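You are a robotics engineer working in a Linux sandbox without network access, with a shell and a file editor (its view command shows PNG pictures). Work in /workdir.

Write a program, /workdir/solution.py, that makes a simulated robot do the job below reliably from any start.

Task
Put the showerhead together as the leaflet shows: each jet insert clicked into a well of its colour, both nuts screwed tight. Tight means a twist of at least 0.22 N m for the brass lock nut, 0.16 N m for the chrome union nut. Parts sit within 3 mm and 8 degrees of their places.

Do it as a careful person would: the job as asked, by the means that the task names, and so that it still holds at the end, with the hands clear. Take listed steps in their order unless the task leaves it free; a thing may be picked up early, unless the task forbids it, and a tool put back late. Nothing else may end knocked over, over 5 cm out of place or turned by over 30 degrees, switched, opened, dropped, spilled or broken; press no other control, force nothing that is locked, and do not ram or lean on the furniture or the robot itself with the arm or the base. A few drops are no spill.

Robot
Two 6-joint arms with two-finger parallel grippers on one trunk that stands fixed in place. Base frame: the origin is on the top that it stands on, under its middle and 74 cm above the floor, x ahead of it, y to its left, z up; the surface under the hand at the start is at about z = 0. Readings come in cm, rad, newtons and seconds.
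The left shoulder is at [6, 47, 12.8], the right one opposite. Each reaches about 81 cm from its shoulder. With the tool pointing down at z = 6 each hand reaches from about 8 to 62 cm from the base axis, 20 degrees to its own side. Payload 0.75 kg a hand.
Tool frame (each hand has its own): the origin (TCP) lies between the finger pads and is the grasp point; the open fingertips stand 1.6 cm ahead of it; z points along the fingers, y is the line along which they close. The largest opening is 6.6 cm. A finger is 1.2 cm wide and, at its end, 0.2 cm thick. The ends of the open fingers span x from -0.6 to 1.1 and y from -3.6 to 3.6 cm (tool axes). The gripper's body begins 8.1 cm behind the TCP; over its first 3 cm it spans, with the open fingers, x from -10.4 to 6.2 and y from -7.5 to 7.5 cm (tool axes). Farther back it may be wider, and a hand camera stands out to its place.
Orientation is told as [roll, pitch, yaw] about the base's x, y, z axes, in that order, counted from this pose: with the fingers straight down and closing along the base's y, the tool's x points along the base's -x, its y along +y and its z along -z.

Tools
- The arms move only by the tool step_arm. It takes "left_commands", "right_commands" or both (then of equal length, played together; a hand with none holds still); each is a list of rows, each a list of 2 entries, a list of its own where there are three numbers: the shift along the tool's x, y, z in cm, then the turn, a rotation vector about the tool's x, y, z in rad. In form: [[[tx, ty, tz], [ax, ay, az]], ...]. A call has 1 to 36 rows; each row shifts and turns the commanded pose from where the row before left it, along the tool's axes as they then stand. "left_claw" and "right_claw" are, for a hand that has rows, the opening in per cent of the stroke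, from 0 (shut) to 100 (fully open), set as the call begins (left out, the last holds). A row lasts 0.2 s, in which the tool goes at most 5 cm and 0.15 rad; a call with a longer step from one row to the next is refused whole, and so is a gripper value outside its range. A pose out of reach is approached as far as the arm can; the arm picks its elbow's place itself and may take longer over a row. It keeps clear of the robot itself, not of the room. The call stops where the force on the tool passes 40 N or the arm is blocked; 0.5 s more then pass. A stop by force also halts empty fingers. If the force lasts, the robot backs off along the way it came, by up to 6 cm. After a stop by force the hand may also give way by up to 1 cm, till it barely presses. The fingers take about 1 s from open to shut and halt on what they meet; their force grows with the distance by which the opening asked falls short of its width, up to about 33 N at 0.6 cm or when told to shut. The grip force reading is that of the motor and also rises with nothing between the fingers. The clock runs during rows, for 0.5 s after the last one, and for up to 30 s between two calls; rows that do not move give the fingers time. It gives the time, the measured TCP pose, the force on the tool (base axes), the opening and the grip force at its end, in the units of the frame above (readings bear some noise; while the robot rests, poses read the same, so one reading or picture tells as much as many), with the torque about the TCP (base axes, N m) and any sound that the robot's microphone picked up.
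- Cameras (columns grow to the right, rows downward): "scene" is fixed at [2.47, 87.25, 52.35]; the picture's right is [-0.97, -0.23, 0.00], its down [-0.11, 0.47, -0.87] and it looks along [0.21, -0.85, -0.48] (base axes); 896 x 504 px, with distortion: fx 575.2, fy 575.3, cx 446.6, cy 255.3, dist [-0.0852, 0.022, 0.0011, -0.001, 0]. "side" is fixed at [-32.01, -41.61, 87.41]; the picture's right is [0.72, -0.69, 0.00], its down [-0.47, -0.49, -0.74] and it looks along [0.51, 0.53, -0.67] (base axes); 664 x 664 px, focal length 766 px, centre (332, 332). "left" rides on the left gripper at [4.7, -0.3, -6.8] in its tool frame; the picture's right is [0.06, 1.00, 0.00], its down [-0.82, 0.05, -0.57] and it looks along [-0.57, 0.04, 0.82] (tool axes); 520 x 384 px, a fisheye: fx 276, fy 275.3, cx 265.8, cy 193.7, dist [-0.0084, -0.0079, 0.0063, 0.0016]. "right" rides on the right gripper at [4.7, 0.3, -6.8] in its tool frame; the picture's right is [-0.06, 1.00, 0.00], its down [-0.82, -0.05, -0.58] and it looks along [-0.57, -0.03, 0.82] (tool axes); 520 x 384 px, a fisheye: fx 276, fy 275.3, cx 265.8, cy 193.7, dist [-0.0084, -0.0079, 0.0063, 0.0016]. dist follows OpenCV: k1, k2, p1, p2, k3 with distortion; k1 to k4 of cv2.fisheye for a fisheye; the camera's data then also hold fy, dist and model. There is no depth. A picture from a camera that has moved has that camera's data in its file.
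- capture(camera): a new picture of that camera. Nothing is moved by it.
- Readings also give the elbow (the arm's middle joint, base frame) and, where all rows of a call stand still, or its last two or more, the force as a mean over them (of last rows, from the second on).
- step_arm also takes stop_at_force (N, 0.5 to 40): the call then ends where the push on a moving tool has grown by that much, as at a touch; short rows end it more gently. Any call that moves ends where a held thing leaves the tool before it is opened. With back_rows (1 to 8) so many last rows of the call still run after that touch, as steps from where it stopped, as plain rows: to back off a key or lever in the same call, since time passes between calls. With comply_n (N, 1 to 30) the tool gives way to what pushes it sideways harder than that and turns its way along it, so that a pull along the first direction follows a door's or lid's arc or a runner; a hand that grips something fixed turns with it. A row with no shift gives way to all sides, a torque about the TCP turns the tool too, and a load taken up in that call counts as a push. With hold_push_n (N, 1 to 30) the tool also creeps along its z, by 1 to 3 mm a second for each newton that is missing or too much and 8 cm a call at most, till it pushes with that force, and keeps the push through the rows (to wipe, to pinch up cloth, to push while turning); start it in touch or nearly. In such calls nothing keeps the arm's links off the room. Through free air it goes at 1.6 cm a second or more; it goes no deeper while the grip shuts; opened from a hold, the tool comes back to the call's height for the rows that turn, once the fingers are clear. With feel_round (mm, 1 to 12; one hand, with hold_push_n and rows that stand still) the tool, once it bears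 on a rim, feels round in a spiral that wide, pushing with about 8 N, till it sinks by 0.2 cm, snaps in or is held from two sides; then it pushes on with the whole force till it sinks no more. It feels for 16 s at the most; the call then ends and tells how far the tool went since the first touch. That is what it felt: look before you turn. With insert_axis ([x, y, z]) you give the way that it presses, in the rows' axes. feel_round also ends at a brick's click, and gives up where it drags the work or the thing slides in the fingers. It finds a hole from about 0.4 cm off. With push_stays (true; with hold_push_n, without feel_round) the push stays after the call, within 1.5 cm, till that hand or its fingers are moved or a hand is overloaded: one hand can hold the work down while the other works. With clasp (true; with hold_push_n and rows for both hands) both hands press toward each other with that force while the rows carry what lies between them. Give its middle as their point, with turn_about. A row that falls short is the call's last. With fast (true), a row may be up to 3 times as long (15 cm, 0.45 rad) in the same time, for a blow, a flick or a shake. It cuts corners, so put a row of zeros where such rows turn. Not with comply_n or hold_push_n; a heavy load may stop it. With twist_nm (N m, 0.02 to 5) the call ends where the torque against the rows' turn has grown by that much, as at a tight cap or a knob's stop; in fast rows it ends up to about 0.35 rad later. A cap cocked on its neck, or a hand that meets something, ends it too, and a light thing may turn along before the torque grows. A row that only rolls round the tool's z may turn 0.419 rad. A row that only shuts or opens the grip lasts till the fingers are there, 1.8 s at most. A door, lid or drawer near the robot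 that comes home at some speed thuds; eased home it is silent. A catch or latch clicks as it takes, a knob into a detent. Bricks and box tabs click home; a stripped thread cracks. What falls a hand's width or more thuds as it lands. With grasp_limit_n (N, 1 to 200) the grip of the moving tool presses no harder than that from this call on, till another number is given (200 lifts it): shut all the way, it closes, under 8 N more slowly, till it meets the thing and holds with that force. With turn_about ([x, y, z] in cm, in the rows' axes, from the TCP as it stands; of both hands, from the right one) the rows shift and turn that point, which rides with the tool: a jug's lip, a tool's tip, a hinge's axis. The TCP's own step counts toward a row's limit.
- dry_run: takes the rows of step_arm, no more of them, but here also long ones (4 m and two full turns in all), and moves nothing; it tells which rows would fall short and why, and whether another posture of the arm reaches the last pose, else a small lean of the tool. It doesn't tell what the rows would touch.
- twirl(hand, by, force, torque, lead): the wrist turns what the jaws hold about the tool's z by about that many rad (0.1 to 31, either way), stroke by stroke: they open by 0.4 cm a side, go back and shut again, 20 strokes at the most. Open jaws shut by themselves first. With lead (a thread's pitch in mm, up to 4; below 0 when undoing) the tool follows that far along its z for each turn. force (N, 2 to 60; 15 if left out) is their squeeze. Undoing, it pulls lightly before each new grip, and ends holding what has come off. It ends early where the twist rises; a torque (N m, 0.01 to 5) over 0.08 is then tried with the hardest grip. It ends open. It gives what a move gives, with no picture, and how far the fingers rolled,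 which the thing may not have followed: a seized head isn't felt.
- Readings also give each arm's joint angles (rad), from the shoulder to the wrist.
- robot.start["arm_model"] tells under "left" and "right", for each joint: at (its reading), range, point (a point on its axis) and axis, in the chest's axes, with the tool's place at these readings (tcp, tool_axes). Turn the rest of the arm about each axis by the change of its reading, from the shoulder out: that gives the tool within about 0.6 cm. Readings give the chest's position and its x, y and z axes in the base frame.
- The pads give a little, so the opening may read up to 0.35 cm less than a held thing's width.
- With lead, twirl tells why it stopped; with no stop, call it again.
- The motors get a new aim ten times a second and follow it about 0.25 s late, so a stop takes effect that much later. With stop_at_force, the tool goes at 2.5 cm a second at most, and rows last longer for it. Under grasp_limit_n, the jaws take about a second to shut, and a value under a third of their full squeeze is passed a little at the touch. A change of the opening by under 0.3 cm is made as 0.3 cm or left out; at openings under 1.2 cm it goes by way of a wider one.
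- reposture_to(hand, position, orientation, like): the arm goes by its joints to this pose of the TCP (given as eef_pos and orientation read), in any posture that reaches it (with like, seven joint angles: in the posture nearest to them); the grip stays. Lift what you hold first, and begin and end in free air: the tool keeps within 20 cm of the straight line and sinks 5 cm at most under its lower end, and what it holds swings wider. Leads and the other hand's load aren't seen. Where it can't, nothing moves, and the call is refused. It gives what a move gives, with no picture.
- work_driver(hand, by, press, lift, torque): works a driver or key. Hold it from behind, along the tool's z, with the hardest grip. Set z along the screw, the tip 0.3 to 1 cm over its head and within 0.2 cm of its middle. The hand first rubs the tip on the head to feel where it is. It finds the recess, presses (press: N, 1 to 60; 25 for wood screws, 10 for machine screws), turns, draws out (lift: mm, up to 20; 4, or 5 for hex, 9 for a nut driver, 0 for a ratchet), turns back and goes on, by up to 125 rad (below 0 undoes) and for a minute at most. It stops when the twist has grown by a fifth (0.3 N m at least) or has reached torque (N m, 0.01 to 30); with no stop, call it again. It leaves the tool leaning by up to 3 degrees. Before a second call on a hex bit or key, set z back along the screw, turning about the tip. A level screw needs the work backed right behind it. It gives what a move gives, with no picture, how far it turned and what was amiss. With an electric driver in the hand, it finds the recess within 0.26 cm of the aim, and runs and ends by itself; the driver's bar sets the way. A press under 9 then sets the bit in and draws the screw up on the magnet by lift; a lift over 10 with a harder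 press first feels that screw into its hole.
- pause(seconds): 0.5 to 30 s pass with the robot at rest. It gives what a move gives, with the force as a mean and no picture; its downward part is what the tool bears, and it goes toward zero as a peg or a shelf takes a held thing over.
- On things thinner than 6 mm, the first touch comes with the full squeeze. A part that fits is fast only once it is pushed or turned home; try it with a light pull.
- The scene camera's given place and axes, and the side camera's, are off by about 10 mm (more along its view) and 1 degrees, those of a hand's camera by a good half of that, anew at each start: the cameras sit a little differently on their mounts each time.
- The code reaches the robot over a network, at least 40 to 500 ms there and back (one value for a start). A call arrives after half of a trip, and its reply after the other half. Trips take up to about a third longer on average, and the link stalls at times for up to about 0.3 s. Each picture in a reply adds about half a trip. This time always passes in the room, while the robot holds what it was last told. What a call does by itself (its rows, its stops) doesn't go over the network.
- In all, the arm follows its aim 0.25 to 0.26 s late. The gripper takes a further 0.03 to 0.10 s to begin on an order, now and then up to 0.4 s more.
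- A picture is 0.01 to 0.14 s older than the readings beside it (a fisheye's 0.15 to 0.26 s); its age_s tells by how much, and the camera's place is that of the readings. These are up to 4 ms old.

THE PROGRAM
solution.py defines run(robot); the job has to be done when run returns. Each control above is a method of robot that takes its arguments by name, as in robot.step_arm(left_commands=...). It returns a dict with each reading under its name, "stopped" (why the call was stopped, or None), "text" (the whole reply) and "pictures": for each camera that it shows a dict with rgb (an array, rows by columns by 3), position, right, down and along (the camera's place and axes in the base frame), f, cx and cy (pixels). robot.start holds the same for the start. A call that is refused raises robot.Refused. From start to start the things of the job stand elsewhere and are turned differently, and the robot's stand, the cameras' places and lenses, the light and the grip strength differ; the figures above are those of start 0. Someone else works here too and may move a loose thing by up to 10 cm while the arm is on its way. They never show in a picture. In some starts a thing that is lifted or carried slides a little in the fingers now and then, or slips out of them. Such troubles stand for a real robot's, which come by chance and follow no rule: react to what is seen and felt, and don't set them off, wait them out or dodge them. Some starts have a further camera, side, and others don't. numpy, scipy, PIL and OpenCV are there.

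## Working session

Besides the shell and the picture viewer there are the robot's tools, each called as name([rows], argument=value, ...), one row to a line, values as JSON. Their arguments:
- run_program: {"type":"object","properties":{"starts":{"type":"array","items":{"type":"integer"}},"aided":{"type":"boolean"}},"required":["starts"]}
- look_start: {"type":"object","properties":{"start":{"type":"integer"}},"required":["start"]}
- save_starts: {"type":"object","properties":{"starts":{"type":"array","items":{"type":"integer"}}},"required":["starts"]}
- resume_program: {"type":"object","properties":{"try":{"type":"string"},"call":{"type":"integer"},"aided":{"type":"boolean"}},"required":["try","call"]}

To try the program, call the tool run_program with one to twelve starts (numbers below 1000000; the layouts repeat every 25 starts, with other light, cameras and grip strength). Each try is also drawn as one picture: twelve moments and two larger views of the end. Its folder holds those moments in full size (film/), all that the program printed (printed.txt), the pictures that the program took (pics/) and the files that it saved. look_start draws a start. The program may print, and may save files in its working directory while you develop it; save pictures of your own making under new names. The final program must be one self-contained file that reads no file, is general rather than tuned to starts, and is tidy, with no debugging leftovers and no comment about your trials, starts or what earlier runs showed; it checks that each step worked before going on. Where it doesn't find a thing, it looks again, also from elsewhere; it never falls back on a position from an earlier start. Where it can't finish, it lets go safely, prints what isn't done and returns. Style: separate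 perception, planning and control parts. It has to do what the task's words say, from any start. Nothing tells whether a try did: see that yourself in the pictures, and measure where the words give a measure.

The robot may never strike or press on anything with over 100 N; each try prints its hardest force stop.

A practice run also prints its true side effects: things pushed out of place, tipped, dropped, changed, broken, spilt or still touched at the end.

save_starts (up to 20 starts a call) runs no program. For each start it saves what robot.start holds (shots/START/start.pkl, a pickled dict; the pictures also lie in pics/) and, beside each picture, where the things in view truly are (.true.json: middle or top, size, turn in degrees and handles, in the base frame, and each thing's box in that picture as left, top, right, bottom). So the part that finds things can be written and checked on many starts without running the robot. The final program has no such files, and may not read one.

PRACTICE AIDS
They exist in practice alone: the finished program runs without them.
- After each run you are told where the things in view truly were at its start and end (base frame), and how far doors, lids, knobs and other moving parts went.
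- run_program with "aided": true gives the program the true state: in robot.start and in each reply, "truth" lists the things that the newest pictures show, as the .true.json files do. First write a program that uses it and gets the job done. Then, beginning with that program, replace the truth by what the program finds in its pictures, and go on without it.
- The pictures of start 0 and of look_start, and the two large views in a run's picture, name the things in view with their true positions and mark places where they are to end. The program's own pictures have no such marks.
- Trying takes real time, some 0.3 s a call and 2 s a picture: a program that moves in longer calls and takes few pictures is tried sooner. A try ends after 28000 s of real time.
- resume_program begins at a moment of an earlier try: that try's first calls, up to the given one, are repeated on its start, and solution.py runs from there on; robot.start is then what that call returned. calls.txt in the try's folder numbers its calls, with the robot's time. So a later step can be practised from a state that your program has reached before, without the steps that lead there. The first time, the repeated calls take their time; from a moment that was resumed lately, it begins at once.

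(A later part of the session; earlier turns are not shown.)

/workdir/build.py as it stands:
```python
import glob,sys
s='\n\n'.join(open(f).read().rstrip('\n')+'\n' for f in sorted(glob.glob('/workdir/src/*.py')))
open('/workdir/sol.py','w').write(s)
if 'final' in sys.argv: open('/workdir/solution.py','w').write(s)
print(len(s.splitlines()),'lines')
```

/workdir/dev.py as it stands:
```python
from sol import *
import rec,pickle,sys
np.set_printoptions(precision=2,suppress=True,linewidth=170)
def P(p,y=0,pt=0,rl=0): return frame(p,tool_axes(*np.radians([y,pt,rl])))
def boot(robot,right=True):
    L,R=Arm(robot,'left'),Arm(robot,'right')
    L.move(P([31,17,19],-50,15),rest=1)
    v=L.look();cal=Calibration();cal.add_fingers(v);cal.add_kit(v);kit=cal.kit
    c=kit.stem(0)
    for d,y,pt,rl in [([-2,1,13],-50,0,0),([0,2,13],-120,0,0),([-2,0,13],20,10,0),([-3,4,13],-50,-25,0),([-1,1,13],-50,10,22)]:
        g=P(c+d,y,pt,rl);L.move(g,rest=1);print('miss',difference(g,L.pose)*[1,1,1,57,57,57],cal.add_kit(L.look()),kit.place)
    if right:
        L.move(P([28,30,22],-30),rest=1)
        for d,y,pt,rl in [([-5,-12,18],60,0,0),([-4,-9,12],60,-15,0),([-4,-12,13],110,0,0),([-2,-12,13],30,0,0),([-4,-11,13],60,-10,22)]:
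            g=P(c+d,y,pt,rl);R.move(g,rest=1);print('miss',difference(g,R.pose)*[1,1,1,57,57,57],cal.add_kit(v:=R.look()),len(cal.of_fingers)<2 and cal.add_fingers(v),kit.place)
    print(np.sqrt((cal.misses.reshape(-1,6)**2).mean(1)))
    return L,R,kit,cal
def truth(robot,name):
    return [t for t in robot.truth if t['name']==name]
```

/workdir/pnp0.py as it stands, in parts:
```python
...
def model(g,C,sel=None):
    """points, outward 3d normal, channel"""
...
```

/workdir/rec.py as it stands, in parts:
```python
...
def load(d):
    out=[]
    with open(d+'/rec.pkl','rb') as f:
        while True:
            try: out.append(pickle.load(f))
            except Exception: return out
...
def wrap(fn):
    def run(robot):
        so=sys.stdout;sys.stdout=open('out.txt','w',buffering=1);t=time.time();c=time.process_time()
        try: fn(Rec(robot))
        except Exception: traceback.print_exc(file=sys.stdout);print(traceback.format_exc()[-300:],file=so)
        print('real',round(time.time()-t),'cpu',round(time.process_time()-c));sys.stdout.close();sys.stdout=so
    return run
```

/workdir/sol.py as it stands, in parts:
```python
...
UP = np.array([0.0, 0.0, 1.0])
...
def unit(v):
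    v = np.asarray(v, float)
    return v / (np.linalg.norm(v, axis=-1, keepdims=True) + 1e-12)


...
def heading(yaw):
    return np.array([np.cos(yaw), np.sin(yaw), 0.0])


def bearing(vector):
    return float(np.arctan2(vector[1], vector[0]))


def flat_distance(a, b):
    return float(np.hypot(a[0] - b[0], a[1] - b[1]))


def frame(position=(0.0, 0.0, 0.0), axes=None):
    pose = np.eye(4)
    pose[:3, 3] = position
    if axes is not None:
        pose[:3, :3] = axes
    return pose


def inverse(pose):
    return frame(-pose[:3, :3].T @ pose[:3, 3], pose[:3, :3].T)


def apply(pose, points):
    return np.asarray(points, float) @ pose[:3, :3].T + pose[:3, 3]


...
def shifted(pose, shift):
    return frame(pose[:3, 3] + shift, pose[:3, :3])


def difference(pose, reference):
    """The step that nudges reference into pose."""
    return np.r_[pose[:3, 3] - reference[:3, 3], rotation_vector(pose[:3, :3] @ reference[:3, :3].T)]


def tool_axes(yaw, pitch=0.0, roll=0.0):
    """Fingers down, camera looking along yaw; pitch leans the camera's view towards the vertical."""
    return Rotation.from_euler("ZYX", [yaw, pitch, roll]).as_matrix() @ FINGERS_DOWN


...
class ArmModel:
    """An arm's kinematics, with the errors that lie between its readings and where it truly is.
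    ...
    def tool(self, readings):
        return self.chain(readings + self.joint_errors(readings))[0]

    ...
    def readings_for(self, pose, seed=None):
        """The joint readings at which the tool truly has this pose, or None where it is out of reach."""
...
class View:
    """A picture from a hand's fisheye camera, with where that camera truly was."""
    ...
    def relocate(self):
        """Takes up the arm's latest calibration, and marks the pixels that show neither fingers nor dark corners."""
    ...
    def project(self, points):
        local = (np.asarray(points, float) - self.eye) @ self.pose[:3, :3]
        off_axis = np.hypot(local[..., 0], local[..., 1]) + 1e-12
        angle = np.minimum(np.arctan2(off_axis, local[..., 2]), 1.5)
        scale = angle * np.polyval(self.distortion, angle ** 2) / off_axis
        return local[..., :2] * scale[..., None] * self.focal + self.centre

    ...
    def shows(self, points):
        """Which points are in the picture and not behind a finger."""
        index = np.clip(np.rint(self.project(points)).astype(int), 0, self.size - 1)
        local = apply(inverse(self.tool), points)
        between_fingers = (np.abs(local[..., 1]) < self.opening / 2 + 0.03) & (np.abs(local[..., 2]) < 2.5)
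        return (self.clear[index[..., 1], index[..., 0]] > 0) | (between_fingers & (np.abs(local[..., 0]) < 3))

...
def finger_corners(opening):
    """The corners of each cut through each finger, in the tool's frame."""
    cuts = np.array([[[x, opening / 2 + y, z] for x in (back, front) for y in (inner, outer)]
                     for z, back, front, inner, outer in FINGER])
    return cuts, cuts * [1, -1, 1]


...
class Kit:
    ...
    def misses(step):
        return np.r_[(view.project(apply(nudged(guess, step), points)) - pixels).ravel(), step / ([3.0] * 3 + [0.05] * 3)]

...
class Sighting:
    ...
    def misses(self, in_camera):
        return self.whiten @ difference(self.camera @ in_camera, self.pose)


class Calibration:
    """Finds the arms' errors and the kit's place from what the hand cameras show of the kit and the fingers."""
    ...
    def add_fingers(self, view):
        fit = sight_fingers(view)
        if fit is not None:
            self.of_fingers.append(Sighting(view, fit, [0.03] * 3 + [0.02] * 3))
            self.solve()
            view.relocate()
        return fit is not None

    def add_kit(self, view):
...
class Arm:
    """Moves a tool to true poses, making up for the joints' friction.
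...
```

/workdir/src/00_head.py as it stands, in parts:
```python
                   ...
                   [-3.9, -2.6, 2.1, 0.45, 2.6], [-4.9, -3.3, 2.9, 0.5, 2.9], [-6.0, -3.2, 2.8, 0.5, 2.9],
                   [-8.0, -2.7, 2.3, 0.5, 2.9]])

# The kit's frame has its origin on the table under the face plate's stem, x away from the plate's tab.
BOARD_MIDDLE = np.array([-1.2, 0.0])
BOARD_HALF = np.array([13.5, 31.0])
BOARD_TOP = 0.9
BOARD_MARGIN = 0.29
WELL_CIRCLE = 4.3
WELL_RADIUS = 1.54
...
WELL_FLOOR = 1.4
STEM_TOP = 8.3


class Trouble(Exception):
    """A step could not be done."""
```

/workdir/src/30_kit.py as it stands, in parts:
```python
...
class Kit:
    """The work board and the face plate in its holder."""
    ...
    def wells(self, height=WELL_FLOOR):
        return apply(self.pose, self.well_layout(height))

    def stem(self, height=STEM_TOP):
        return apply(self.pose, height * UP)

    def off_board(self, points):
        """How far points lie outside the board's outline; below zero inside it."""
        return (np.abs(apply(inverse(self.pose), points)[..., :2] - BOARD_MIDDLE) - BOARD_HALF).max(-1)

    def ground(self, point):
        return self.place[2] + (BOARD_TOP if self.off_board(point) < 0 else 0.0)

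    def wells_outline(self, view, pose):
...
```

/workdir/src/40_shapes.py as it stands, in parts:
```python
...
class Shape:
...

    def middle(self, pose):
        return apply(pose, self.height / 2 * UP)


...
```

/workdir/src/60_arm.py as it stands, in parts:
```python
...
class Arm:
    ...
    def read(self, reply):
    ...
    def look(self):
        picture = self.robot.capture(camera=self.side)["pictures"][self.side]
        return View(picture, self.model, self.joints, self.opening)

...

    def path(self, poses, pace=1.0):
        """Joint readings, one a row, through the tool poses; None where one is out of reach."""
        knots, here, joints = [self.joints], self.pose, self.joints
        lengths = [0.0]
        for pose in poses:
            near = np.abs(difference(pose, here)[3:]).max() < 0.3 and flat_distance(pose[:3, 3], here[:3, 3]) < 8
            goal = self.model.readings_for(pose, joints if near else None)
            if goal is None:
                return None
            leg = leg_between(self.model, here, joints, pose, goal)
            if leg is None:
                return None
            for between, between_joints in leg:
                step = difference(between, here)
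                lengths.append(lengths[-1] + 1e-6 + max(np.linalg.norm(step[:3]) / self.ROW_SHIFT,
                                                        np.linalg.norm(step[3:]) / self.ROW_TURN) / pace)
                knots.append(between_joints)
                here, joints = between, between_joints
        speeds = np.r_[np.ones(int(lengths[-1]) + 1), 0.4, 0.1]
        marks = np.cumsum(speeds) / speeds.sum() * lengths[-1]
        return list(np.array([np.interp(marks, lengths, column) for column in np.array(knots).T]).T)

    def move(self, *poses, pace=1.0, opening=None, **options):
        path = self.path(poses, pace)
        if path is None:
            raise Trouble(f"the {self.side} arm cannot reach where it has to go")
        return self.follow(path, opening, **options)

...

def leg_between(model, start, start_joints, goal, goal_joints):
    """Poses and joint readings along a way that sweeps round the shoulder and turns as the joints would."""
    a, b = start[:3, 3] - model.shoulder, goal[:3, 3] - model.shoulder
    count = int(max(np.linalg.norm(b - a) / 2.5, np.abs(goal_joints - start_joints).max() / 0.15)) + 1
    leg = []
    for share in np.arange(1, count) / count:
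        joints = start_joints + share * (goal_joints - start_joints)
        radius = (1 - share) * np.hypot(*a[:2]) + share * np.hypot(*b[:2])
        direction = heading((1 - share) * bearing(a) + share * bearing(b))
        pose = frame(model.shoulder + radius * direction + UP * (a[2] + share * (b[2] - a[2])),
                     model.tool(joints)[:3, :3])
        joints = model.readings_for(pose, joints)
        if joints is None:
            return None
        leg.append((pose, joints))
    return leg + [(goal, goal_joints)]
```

View /workdir/v/a.png

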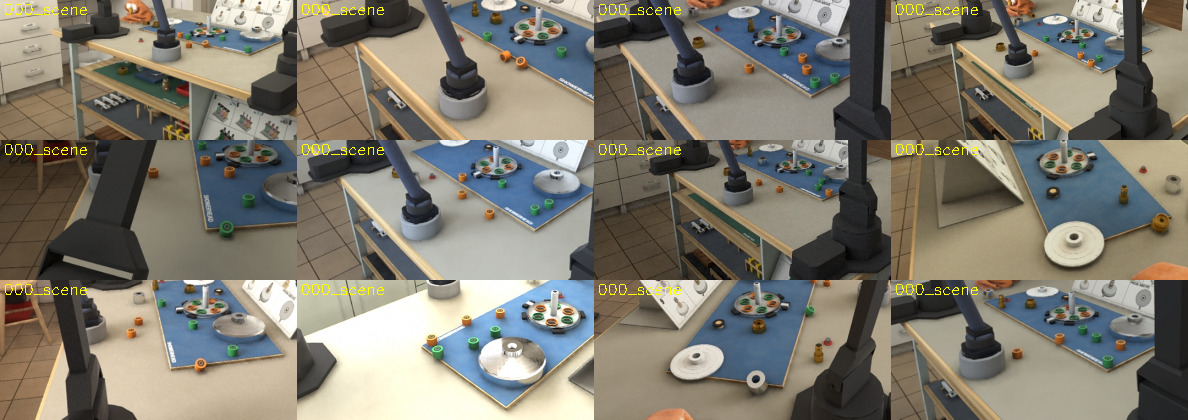

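```bash
cd /workdir && cat > src/50_space.py <<'EOF'
# =============================================================================
# Planning: free space, routes and viewpoints
# =============================================================================

def box_points(xs, ys, zs):
    """Points on the faces of a box."""
    grid = np.stack(np.meshgrid(*(np.linspace(*span, int(np.ptp(span) / 1.6) + 2) for span in (xs, ys, zs))), -1)
    grid = grid.reshape(-1, 3)
    return grid[((grid == grid.min(0)) | (grid == grid.max(0))).any(1)]


HAND_BODY = np.vstack([box_points(*box) for box in HAND_BOXES])


def hand_points(opening):
    """Points on the fingers and on the hand's body, in the tool's frame."""
    points = [HAND_BODY]
    for cuts in finger_corners(opening):
        cuts = np.concatenate([cuts, (cuts[:, :2] + cuts[:, 2:]) / 2], axis=1)
        for low, high in zip(cuts, cuts[1:]):
            points.append(np.linspace(low, high, int((low[0, 2] - high[0, 2]) / 0.6) + 1, endpoint=False).reshape(-1, 3))
    return np.vstack(points)


class Space:
    """What a hand has to keep clear of. Things count as pillars on the table: x, y, radius and top."""

    def __init__(self, kit, parts, shoulders):
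        self.kit = kit
        pillars = [ROBOT_PILLARS] + [[(*shoulder[:2], *size) for size in ARM_BASE] for shoulder in shoulders]
        if kit is not None:
            pillars.append([(*apply(kit.pose, (x, y, 0))[:2], radius, kit.place[2] + top)
                            for x, y, radius, top in KIT_PILLARS])
        self.pillars = np.vstack(pillars + [part.shape.pillars(part.pose) for part in parts])

    def gap(self, points):
        """The least distance from these points to anything but the ground."""
        middle = (points.min(0) + points.max(0)) / 2
        near = np.hypot(*(self.pillars[:, :2] - middle[:2]).T) < self.pillars[:, 2] + 20.0
        x, y, radius, top = self.pillars[near & (self.pillars[:, 3] > points[:, 2].min() - 3.0)].T
        low = points[points[:, 2] < top.max(initial=0.0) + 3.0]
        gap = np.maximum(np.hypot(low[:, :1] - x, low[:, 1:2] - y) - radius, low[:, 2:] - top).min(initial=3.0)
        if self.kit is None:
            return gap
        ahead, aside, height = apply(inverse(self.kit.pose), points).T
        to_leaflet = (LEAFLET_FOOT + LEAFLET_LEAN * height - ahead).min()
        to_unknown = np.maximum(WORK_AREA[1, 1] - np.abs(aside), height - CLUTTER_HEIGHT).min()
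        return min(gap, to_leaflet, max(to_unknown, 0.25))

    def headroom(self, points):
        """The least height of these points over the ground."""
        return (points[:, 2] - (0.0 if self.kit is None else self.kit.ground(points, 0.2))).min()


def within_reach(model, pose):
    """The pose, moved towards the shoulder as far as it takes to reach it; or None."""
    inward = heading(bearing(model.shoulder - pose[:3, 3]))
    poses = (shifted(pose, distance * inward) for distance in np.arange(0.0, 20.0, 1.0))
    return next((pose for pose in poses if model.readings_for(pose) is not None), None)


def raised(model, pose, height):
    """Poses that lead from this one up to a height: straight up as far as the arm can, then inwards."""
    rises = np.arange(height - pose[2, 3], 0.3, -0.7)
    straight = next((rise for rise in rises if model.readings_for(shifted(pose, rise * UP)) is not None), 0.0)
    poses = [shifted(pose, straight * UP)]
    if len(rises) and straight < rises[0]:
        poses.append(within_reach(model, shifted(pose, rises[0] * UP)))
    return poses


def route(model, space, start, goal, points):
    """The lowest clear way from one tool pose to another for these points of hand and load, as poses; or None."""
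    best, best_gap = None, 0.2
    for rise in (0.0, 1.5, 3.0, 5.0, 7.0, 10.0, 14.0):
        height = max(start[2, 3], goal[2, 3]) + rise
        poses = raised(model, start, height) + raised(model, goal, height)[::-1]
        gap = gap_along(model, space, poses, points)
        if gap > best_gap + 0.1:
            best, best_gap = poses + [goal], gap
        if best_gap > 1.4:
            break
    return best


def gap_along(model, space, poses, points):
    joints = [None if pose is None else model.readings_for(pose) for pose in poses]
    if any(entry is None for entry in joints):
        return 0.0
    gap = np.inf
    for k in range(len(poses) - 1):
        leg = leg_between(model, poses[k], joints[k], poses[k + 1], joints[k + 1])
        if leg is None:
            return 0.0
        for pose, _ in leg:
            placed = apply(pose, points)
            gap = min(gap, space.gap(placed), space.headroom(placed))
    return gap


def leg_between(model, start, start_joints, goal, goal_joints):
    """Poses and joint readings along a way that sweeps round the shoulder and turns as the joints would."""
    a, b = start[:3, 3] - model.shoulder, goal[:3, 3] - model.shoulder
    count = int(max(np.linalg.norm(b - a) / 2.0, np.abs(goal_joints - start_joints).max() / 0.15)) + 1
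    leg = []
    for share in np.arange(1, count) / count:
        joints = start_joints + share * (goal_joints - start_joints)
        radius = (1 - share) * np.hypot(*a[:2]) + share * np.hypot(*b[:2])
        direction = heading((1 - share) * bearing(a) + share * bearing(b))
        pose = frame(model.shoulder + radius * direction + UP * (a[2] + share * (b[2] - a[2])),
                     model.tool(joints)[:3, :3])
        joints = model.readings_for(pose, joints)
        if joints is None:
            return None
        leg.append((pose, joints))
    return leg + [(goal, goal_joints)]


def viewpoint(model, target, distance, turn=0.0, pitch=10.0, roll=0.0):
    """A tool pose whose camera shows the target clear of the fingers; or None. The angles are in degrees."""
    axes = tool_axes(bearing(target - model.shoulder) + np.radians(turn), np.radians(pitch), np.radians(roll))
    sight = model.given_seat[:3, 3] + distance * np.array([-0.34, 0.0, 0.94])
    return within_reach(model, frame(target - axes @ sight, axes))


def parking_pose(model):
    """Straight ahead of the shoulder and high up, out of the other arm's way."""
    return frame(model.shoulder * [1, 1, 0] + [24.0, 0.0, 24.0], tool_axes(0.0))
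EOF
python3 - <<'EOF'
import re
p='/workdir/src/00_head.py';s=open(p).read()
s=s.replace('''                   [-8.0, -2.7, 2.3, 0.5, 2.9]])
''','''                   [-8.0, -2.7, 2.3, 0.5, 2.9]])
# The hand's rail, its two cameras and its wrist, as spans along the tool's x, y and z.
HAND_BOXES = (((-3.8, 2.2), (-7.6, 7.6), (-11.0, -7.8)), ((3.3, 6.3), (-1.8, 1.8), (-9.3, -6.9)),
              ((-10.4, -4.0), (-2.5, 2.5), (-14.5, -10.0)), ((-3.0, 3.0), (-3.0, 3.0), (-21.0, -11.5)))
# The trunk as pillars (x, y, radius, top), and an arm's base as (radius, top).
ROBOT_PILLARS = ((0.0, 0.0, 5.0, 5.5), (0.0, 0.0, 4.0, 10.5), (-2.0, 0.0, 3.5, 60.0))
ARM_BASE = ((11.0, 2.5), (7.5, 16.0))
''')
s=s.replace('''STEM_TOP = 8.3
''','''STEM_TOP = 8.3
# The holder with the plate, the plate's tab, its stem and the washer's peg, as pillars.
KIT_PILLARS = ((0.0, 0.0, 8.4, 2.3), (-8.0, 0.0, 1.6, 2.3), (0.0, 0.0, 0.9, STEM_TOP), (7.3, 12.5, 1.3, 2.4))
PEG_TOP = 1.8
# Parts lie within this span of x and y. The leaflet leans back behind it, and other things may lie beside it.
WORK_AREA = np.array([[-36.0, 14.5], [-43.0, 43.0]])
LEAFLET_FOOT = 14.5
LEAFLET_LEAN = 0.5
CLUTTER_HEIGHT = 10.0
''')
open(p,'w').write(s)
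p='/workdir/src/30_kit.py';s=open(p).read()
s=s.replace('''    def ground(self, point):
        return self.place[2] + (BOARD_TOP if self.off_board(point) < 0 else 0.0)
''','''    def ground(self, points, margin=0.0):
        """The height of the board or the table under these points, with the board taken wider by a margin."""
        return self.place[2] + np.where(self.off_board(points) < margin, BOARD_TOP, 0.0)
''')
open(p,'w').write(s)
p='/workdir/src/40_shapes.py';s=open(p).read()
s=s.replace('''    def middle(self, pose):
''','''    def pillars(self, pose):
        """Pillars (x, y, radius, top) that together enclose the part."""
        radii, heights = np.maximum(self.corners[:-1], self.corners[1:]).T
        middles = apply(pose, heights[:, None] * UP)
        return np.c_[middles[:, :2], radii, middles[:, 2] + radii * np.hypot(*pose[:2, 2])]

    def middle(self, pose):
''')
open(p,'w').write(s)
p='/workdir/src/60_arm.py';s=open(p).read()
s=s[:s.index('\n\ndef leg_between')]
a=s.index('    def path(self');b=s.index('    def move(self')
s=s[:a]+'''    def path(self, poses, pace=1.0):
        """Joint readings, one a row, that slow down at each of the tool poses; None where one is out of reach."""
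        path, here, joints = [], self.pose, self.joints
        for pose in poses:
            step = difference(pose, here)
            if pose is not poses[-1] and np.linalg.norm(step * [1, 1, 1, 10, 10, 10]) < 0.3:
                continue
            near = np.abs(step[3:]).max() < 0.3 and np.linalg.norm(step[:3]) < 8
            goal = self.model.readings_for(pose, joints if near else None)
            leg = None if goal is None else leg_between(self.model, here, joints, pose, goal)
            if leg is None:
                return None
            knots, lengths = [joints], [0.0]
            for between, joints in leg:
                step = difference(between, here)
                lengths.append(lengths[-1] + 1e-6 + max(np.linalg.norm(step[:3]) / self.ROW_SHIFT,
                                                        np.linalg.norm(step[3:]) / self.ROW_TURN) / pace)
                knots.append(joints)
                here = between
            speeds = np.r_[np.ones(int(lengths[-1]) + 1), 0.4, 0.1]
            marks = np.cumsum(speeds) / speeds.sum() * lengths[-1]
            path += list(np.array([np.interp(marks, lengths, column) for column in np.array(knots).T]).T)
        return path

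'''+s[b:]
open(p,'w').write(s)
EOF
python3 build.py; cat > t_cov.py <<'EOF'
from dev import *
st=pickle.load(open('shots/3/start.pkl','rb'))
M={h:ArmModel(st,h) for h in('left','right')};kit=Kit([34.2,10,0,0],['green','orange']*3)
v0={h:View(st['pictures'][h],M[h],np.array(st[h+'_joint angles'])[M[h].used],6.6) for h in M}
X,Y=np.meshgrid(np.arange(0,50,2.),np.arange(-32,55,2.));G=np.stack([X,Y,0*X+2],-1);cov=0*X
sp=Space(kit,[],[m.shoulder for m in M.values()])
CAL=[(25,0,15,0),(19,-70,0,0),(19,70,10,0),(19,0,-25,0),(19,0,10,22)]
SUR=[(x,y) for x,y in [(-20,17),(-6,17),(6,28),(-10,32),(-20,-7),(-6,-10),(6,-22),(-8,-27),(-20,-22)]]
V=[(h,kit.stem(2),c) for h in M for c in CAL]+[(min(M,key=lambda h:flat_distance(M[h].shoulder,p)),p,(26,0,10,0)) for p in [apply(kit.pose,(x,y,1)) for x,y in SUR]]
for h,p,c in V:
    g=viewpoint(M[h],p,*c);v=v0[h]
    if g is None: print(h,p,c,None);continue
    v.readings=M[h].readings_for(g);v.relocate();d=G-v.eye
    cov+=v.shows(G)&(np.linalg.norm(d,axis=-1)<38)&(unit(d)[...,2]<-.62)
    print(h,p,c,g[:3,3],v.readings,round(sp.gap(apply(g,hand_points(6.6))),1),v.shows(kit.wells()).sum(),v.project(kit.stem(2)))
for x,row in list(zip(X[0],cov.T))[::-1]: print(f'{x:3.0f}',''.join('%x'%min(c,15) if c else '.' for c in row[::-1].astype(int)))
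EOF
python3 t_cov.py
```

```text
1023 lines
left [34.2 10.   2. ] (25, 0, 15, 0) [34.82  9.65 19.09] [ 0.91  0.65  0.75 -0.    2.01 -0.01] 3.0 6 [260.09 120.58]
left [34.2 10.   2. ] (19, -70, 0, 0) [35.38 11.32 13.04] [ 0.88  0.38  1.37 -0.    1.39 -1.26] 3.0 6 [260.1  120.58]
left [34.2 10.   2. ] (19, 70, 10, 0) [34.3  10.32 13.18] [0.85 0.43 1.29 0.16 1.49 1.13] 3.0 6 [260.09 120.58]
left [34.2 10.   2. ] (19, 0, -25, 0) [30.64 15.14 11.27] [ 0.91 -0.03  2.07  0.01  0.67 -0.01] 3.0 6 [260.09 120.58]
left [34.2 10.   2. ] (19, 0, 10, 22) [31.16  7.59 12.49] [ 1.14  0.58  1.13 -0.34  1.69  0.19] 3.0 6 [260.1 120.6]
right [34.2 10.   2. ] (25, 0, 15, 0) [27.59 -3.85 19.09] [ 1.11  0.72  0.62 -0.    2.07 -0.01] 3.0 6 [278.15 270.12]
right [34.2 10.   2. ] (19, -70, 0, 0) [29.48  3.56 13.04] [1.14 0.82 0.61 0.   1.71 1.25] 3.0 5 [362.23 146.69]
right [34.2 10.   2. ] (19, 70, 10, 0) [29.85  1.36 13.18] [ 1.17  0.78  0.69 -0.16  1.74 -1.18] 3.0 4 [152.38 175.32]
right [34.2 10.   2. ] (19, 0, -25, 0) [31.68  4.27 11.27] [ 1.11  0.5   1.3   0.    0.91 -0.01] 3.0 6 [271.48 120.55]
right [34.2 10.   2. ] (19, 0, 10, 22) [32.11 -2.28 12.28] [ 0.91  0.82  0.7   0.36  1.86 -0.1 ] 3.0 6 [278.58 262.3 ]
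left [14.2 27.   1. ] (26, 0, 10, 0) [14.08 28.04 19.07] [ 1.17 -0.38  2.09 -0.    1.61 -0.01] 3.0 6 [340.48 305.55]
left [28.2 27.   1. ] (26, 0, 10, 0) [27.64 27.88 19.07] [ 0.73 -0.11  1.83 -0.    1.6  -0.01] 3.0 5 [179.88 257.75]
left [40.2 38.   1. ] (26, 0, 10, 0) [39.3  38.53 19.07] [ 0.25  0.07  1.62 -0.    1.63 -0.01] 3.0 6 [ 25.59 139.51]
left [24.2 42.   1. ] (26, 0, 10, 0) [23.3  42.54 19.07] [ 0.26 -0.48  2.16 -0.    1.63 -0.01] 3.0 0 [ 58.58 253.66]
left [14.2  3.   1. ] (26, 0, 10, 0) [14.29  4.04 19.07] [ 1.38  0.4   1.14 -0.    1.77 -0.01] 3.0 6 [458.18 116.33]
right [28.2  0.   1. ] (26, 0, 10, 0) [27.59 -1.93 19.07] [ 1.12  0.73  0.59 -0.    2.   -0.01] 3.0 6 [266.71 240.3 ]
right [ 40.2 -12.    1. ] (26, 0, 10, 0) [ 39.7  -12.92  19.07] [ 0.79  0.59  0.83 -0.    1.89 -0.01] 3.0 0 [439.35 219.27]
right [ 26.2 -17.    1. ] (26, 0, 10, 0) [ 25.87 -17.99  19.07] [ 0.97  0.1   1.59 -0.    1.63 -0.01] 3.0 6 [340.26 317.13]
right [ 14.2 -12.    1. ] (26, 0, 10, 0) [ 14.24 -13.04  19.07] [ 1.33  0.09  1.6  -0.    1.63 -0.01] 3.0 6 [179.83 316.74]
 48 1.112332222223333333356975333244543333322222
 46 12123332233323333345589a97654345553333323222
 44 123333332333333344577abaa9856656755333333322
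 42 1233333333333345557889bccb786777766443343322
 40 22333334444443555689bbccc9a97788777644454321
 38 2233344444334456689abccccbb98788877644444221
 36 223444444444344579bbbcbdcdbb9a98877654442221
 34 223444444444332469bceebcedcbaaa8756554322221
 32 122444444445433479cceeddedcca898877643222222
 30 .1233344444533347aadffdcedaaa989867632222222
 28 11133333334443359abbeddefea99988776542222221
 26 1112223333333346899adddffda9999877664222221.
 24 1111222333323245799aaacdecaba9988665422222..
 22 111112222333445556664689aaa98987866543222...
 20 1111112222333445555645899a988787564433222...
 18 1111112222223334444546879887777755443322....
 16 1111111222222333344445688977776664443321....
 14 ....11112222233333334577896666655443332.....
 12 ........2222223333332468865676644433331.....
 10 .........122222333332557865666443333331.....
  8 .........11112223211245555666544333332......
  6 ..........1111221112245444443322333332......
  4 ..........1111111111244333343322222222......
  2 ..........11111111...12333334222222211......
  0 ...........11111111..11223322122221111......
```

```bash
cd /workdir && cat > solution.py <<'EOF'
import sys; sys.path.insert(0,'/workdir')
from dev import *
CAL=[(25,0,15,0),(19,-70,0,0),(19,70,10,0),(19,0,-25,0),(19,0,10,22)]
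CALR=[(25,0,15,0),(19,-45,0,0),(19,45,0,0),(19,0,-25,0),(19,0,0,22)]
def main(robot):
    L,R=Arm(robot,'left'),Arm(robot,'right');cal=Calibration()
    def go(a,g):
        sp=Space(cal.kit,[],[L.model.shoulder,R.model.shoulder]);r=route(a.model,sp,a.pose,g,hand_points(6.6))
        ok=a.move(*r,rest=1);print(a.side,g[:3,3],len(r),ok,difference(g,a.pose)[:3],a.reply['time_s'])
    go(R,parking_pose(R.model))
    c=np.array([32,10,2.])
    for a,views,spots in ((L,CAL,[(-20,14),(-8,18),(6,26),(-4,38),(-14,34),(-22,24)]),(R,CALR,[(-20,-8),(-6,-14),(6,-22),(-8,-29),(-20,-22)])):
        for k,w in enumerate(views):
            go(a,viewpoint(a.model,c,*w));v=a.look()
            if k==0: print('fingers',cal.add_fingers(v))
            print('kit',cal.add_kit(v),cal.kit.place);c=cal.kit.stem(2)
        for x,y in spots:
            go(a,viewpoint(a.model,apply(cal.kit.pose,(x,y,1)),26));a.look()
        go(a,parking_pose(a.model))
    print(np.sqrt((cal.misses.reshape(-1,6)**2).mean(1)))
run=rec.wrap(main)
EOF
```

```text
(no output)
```

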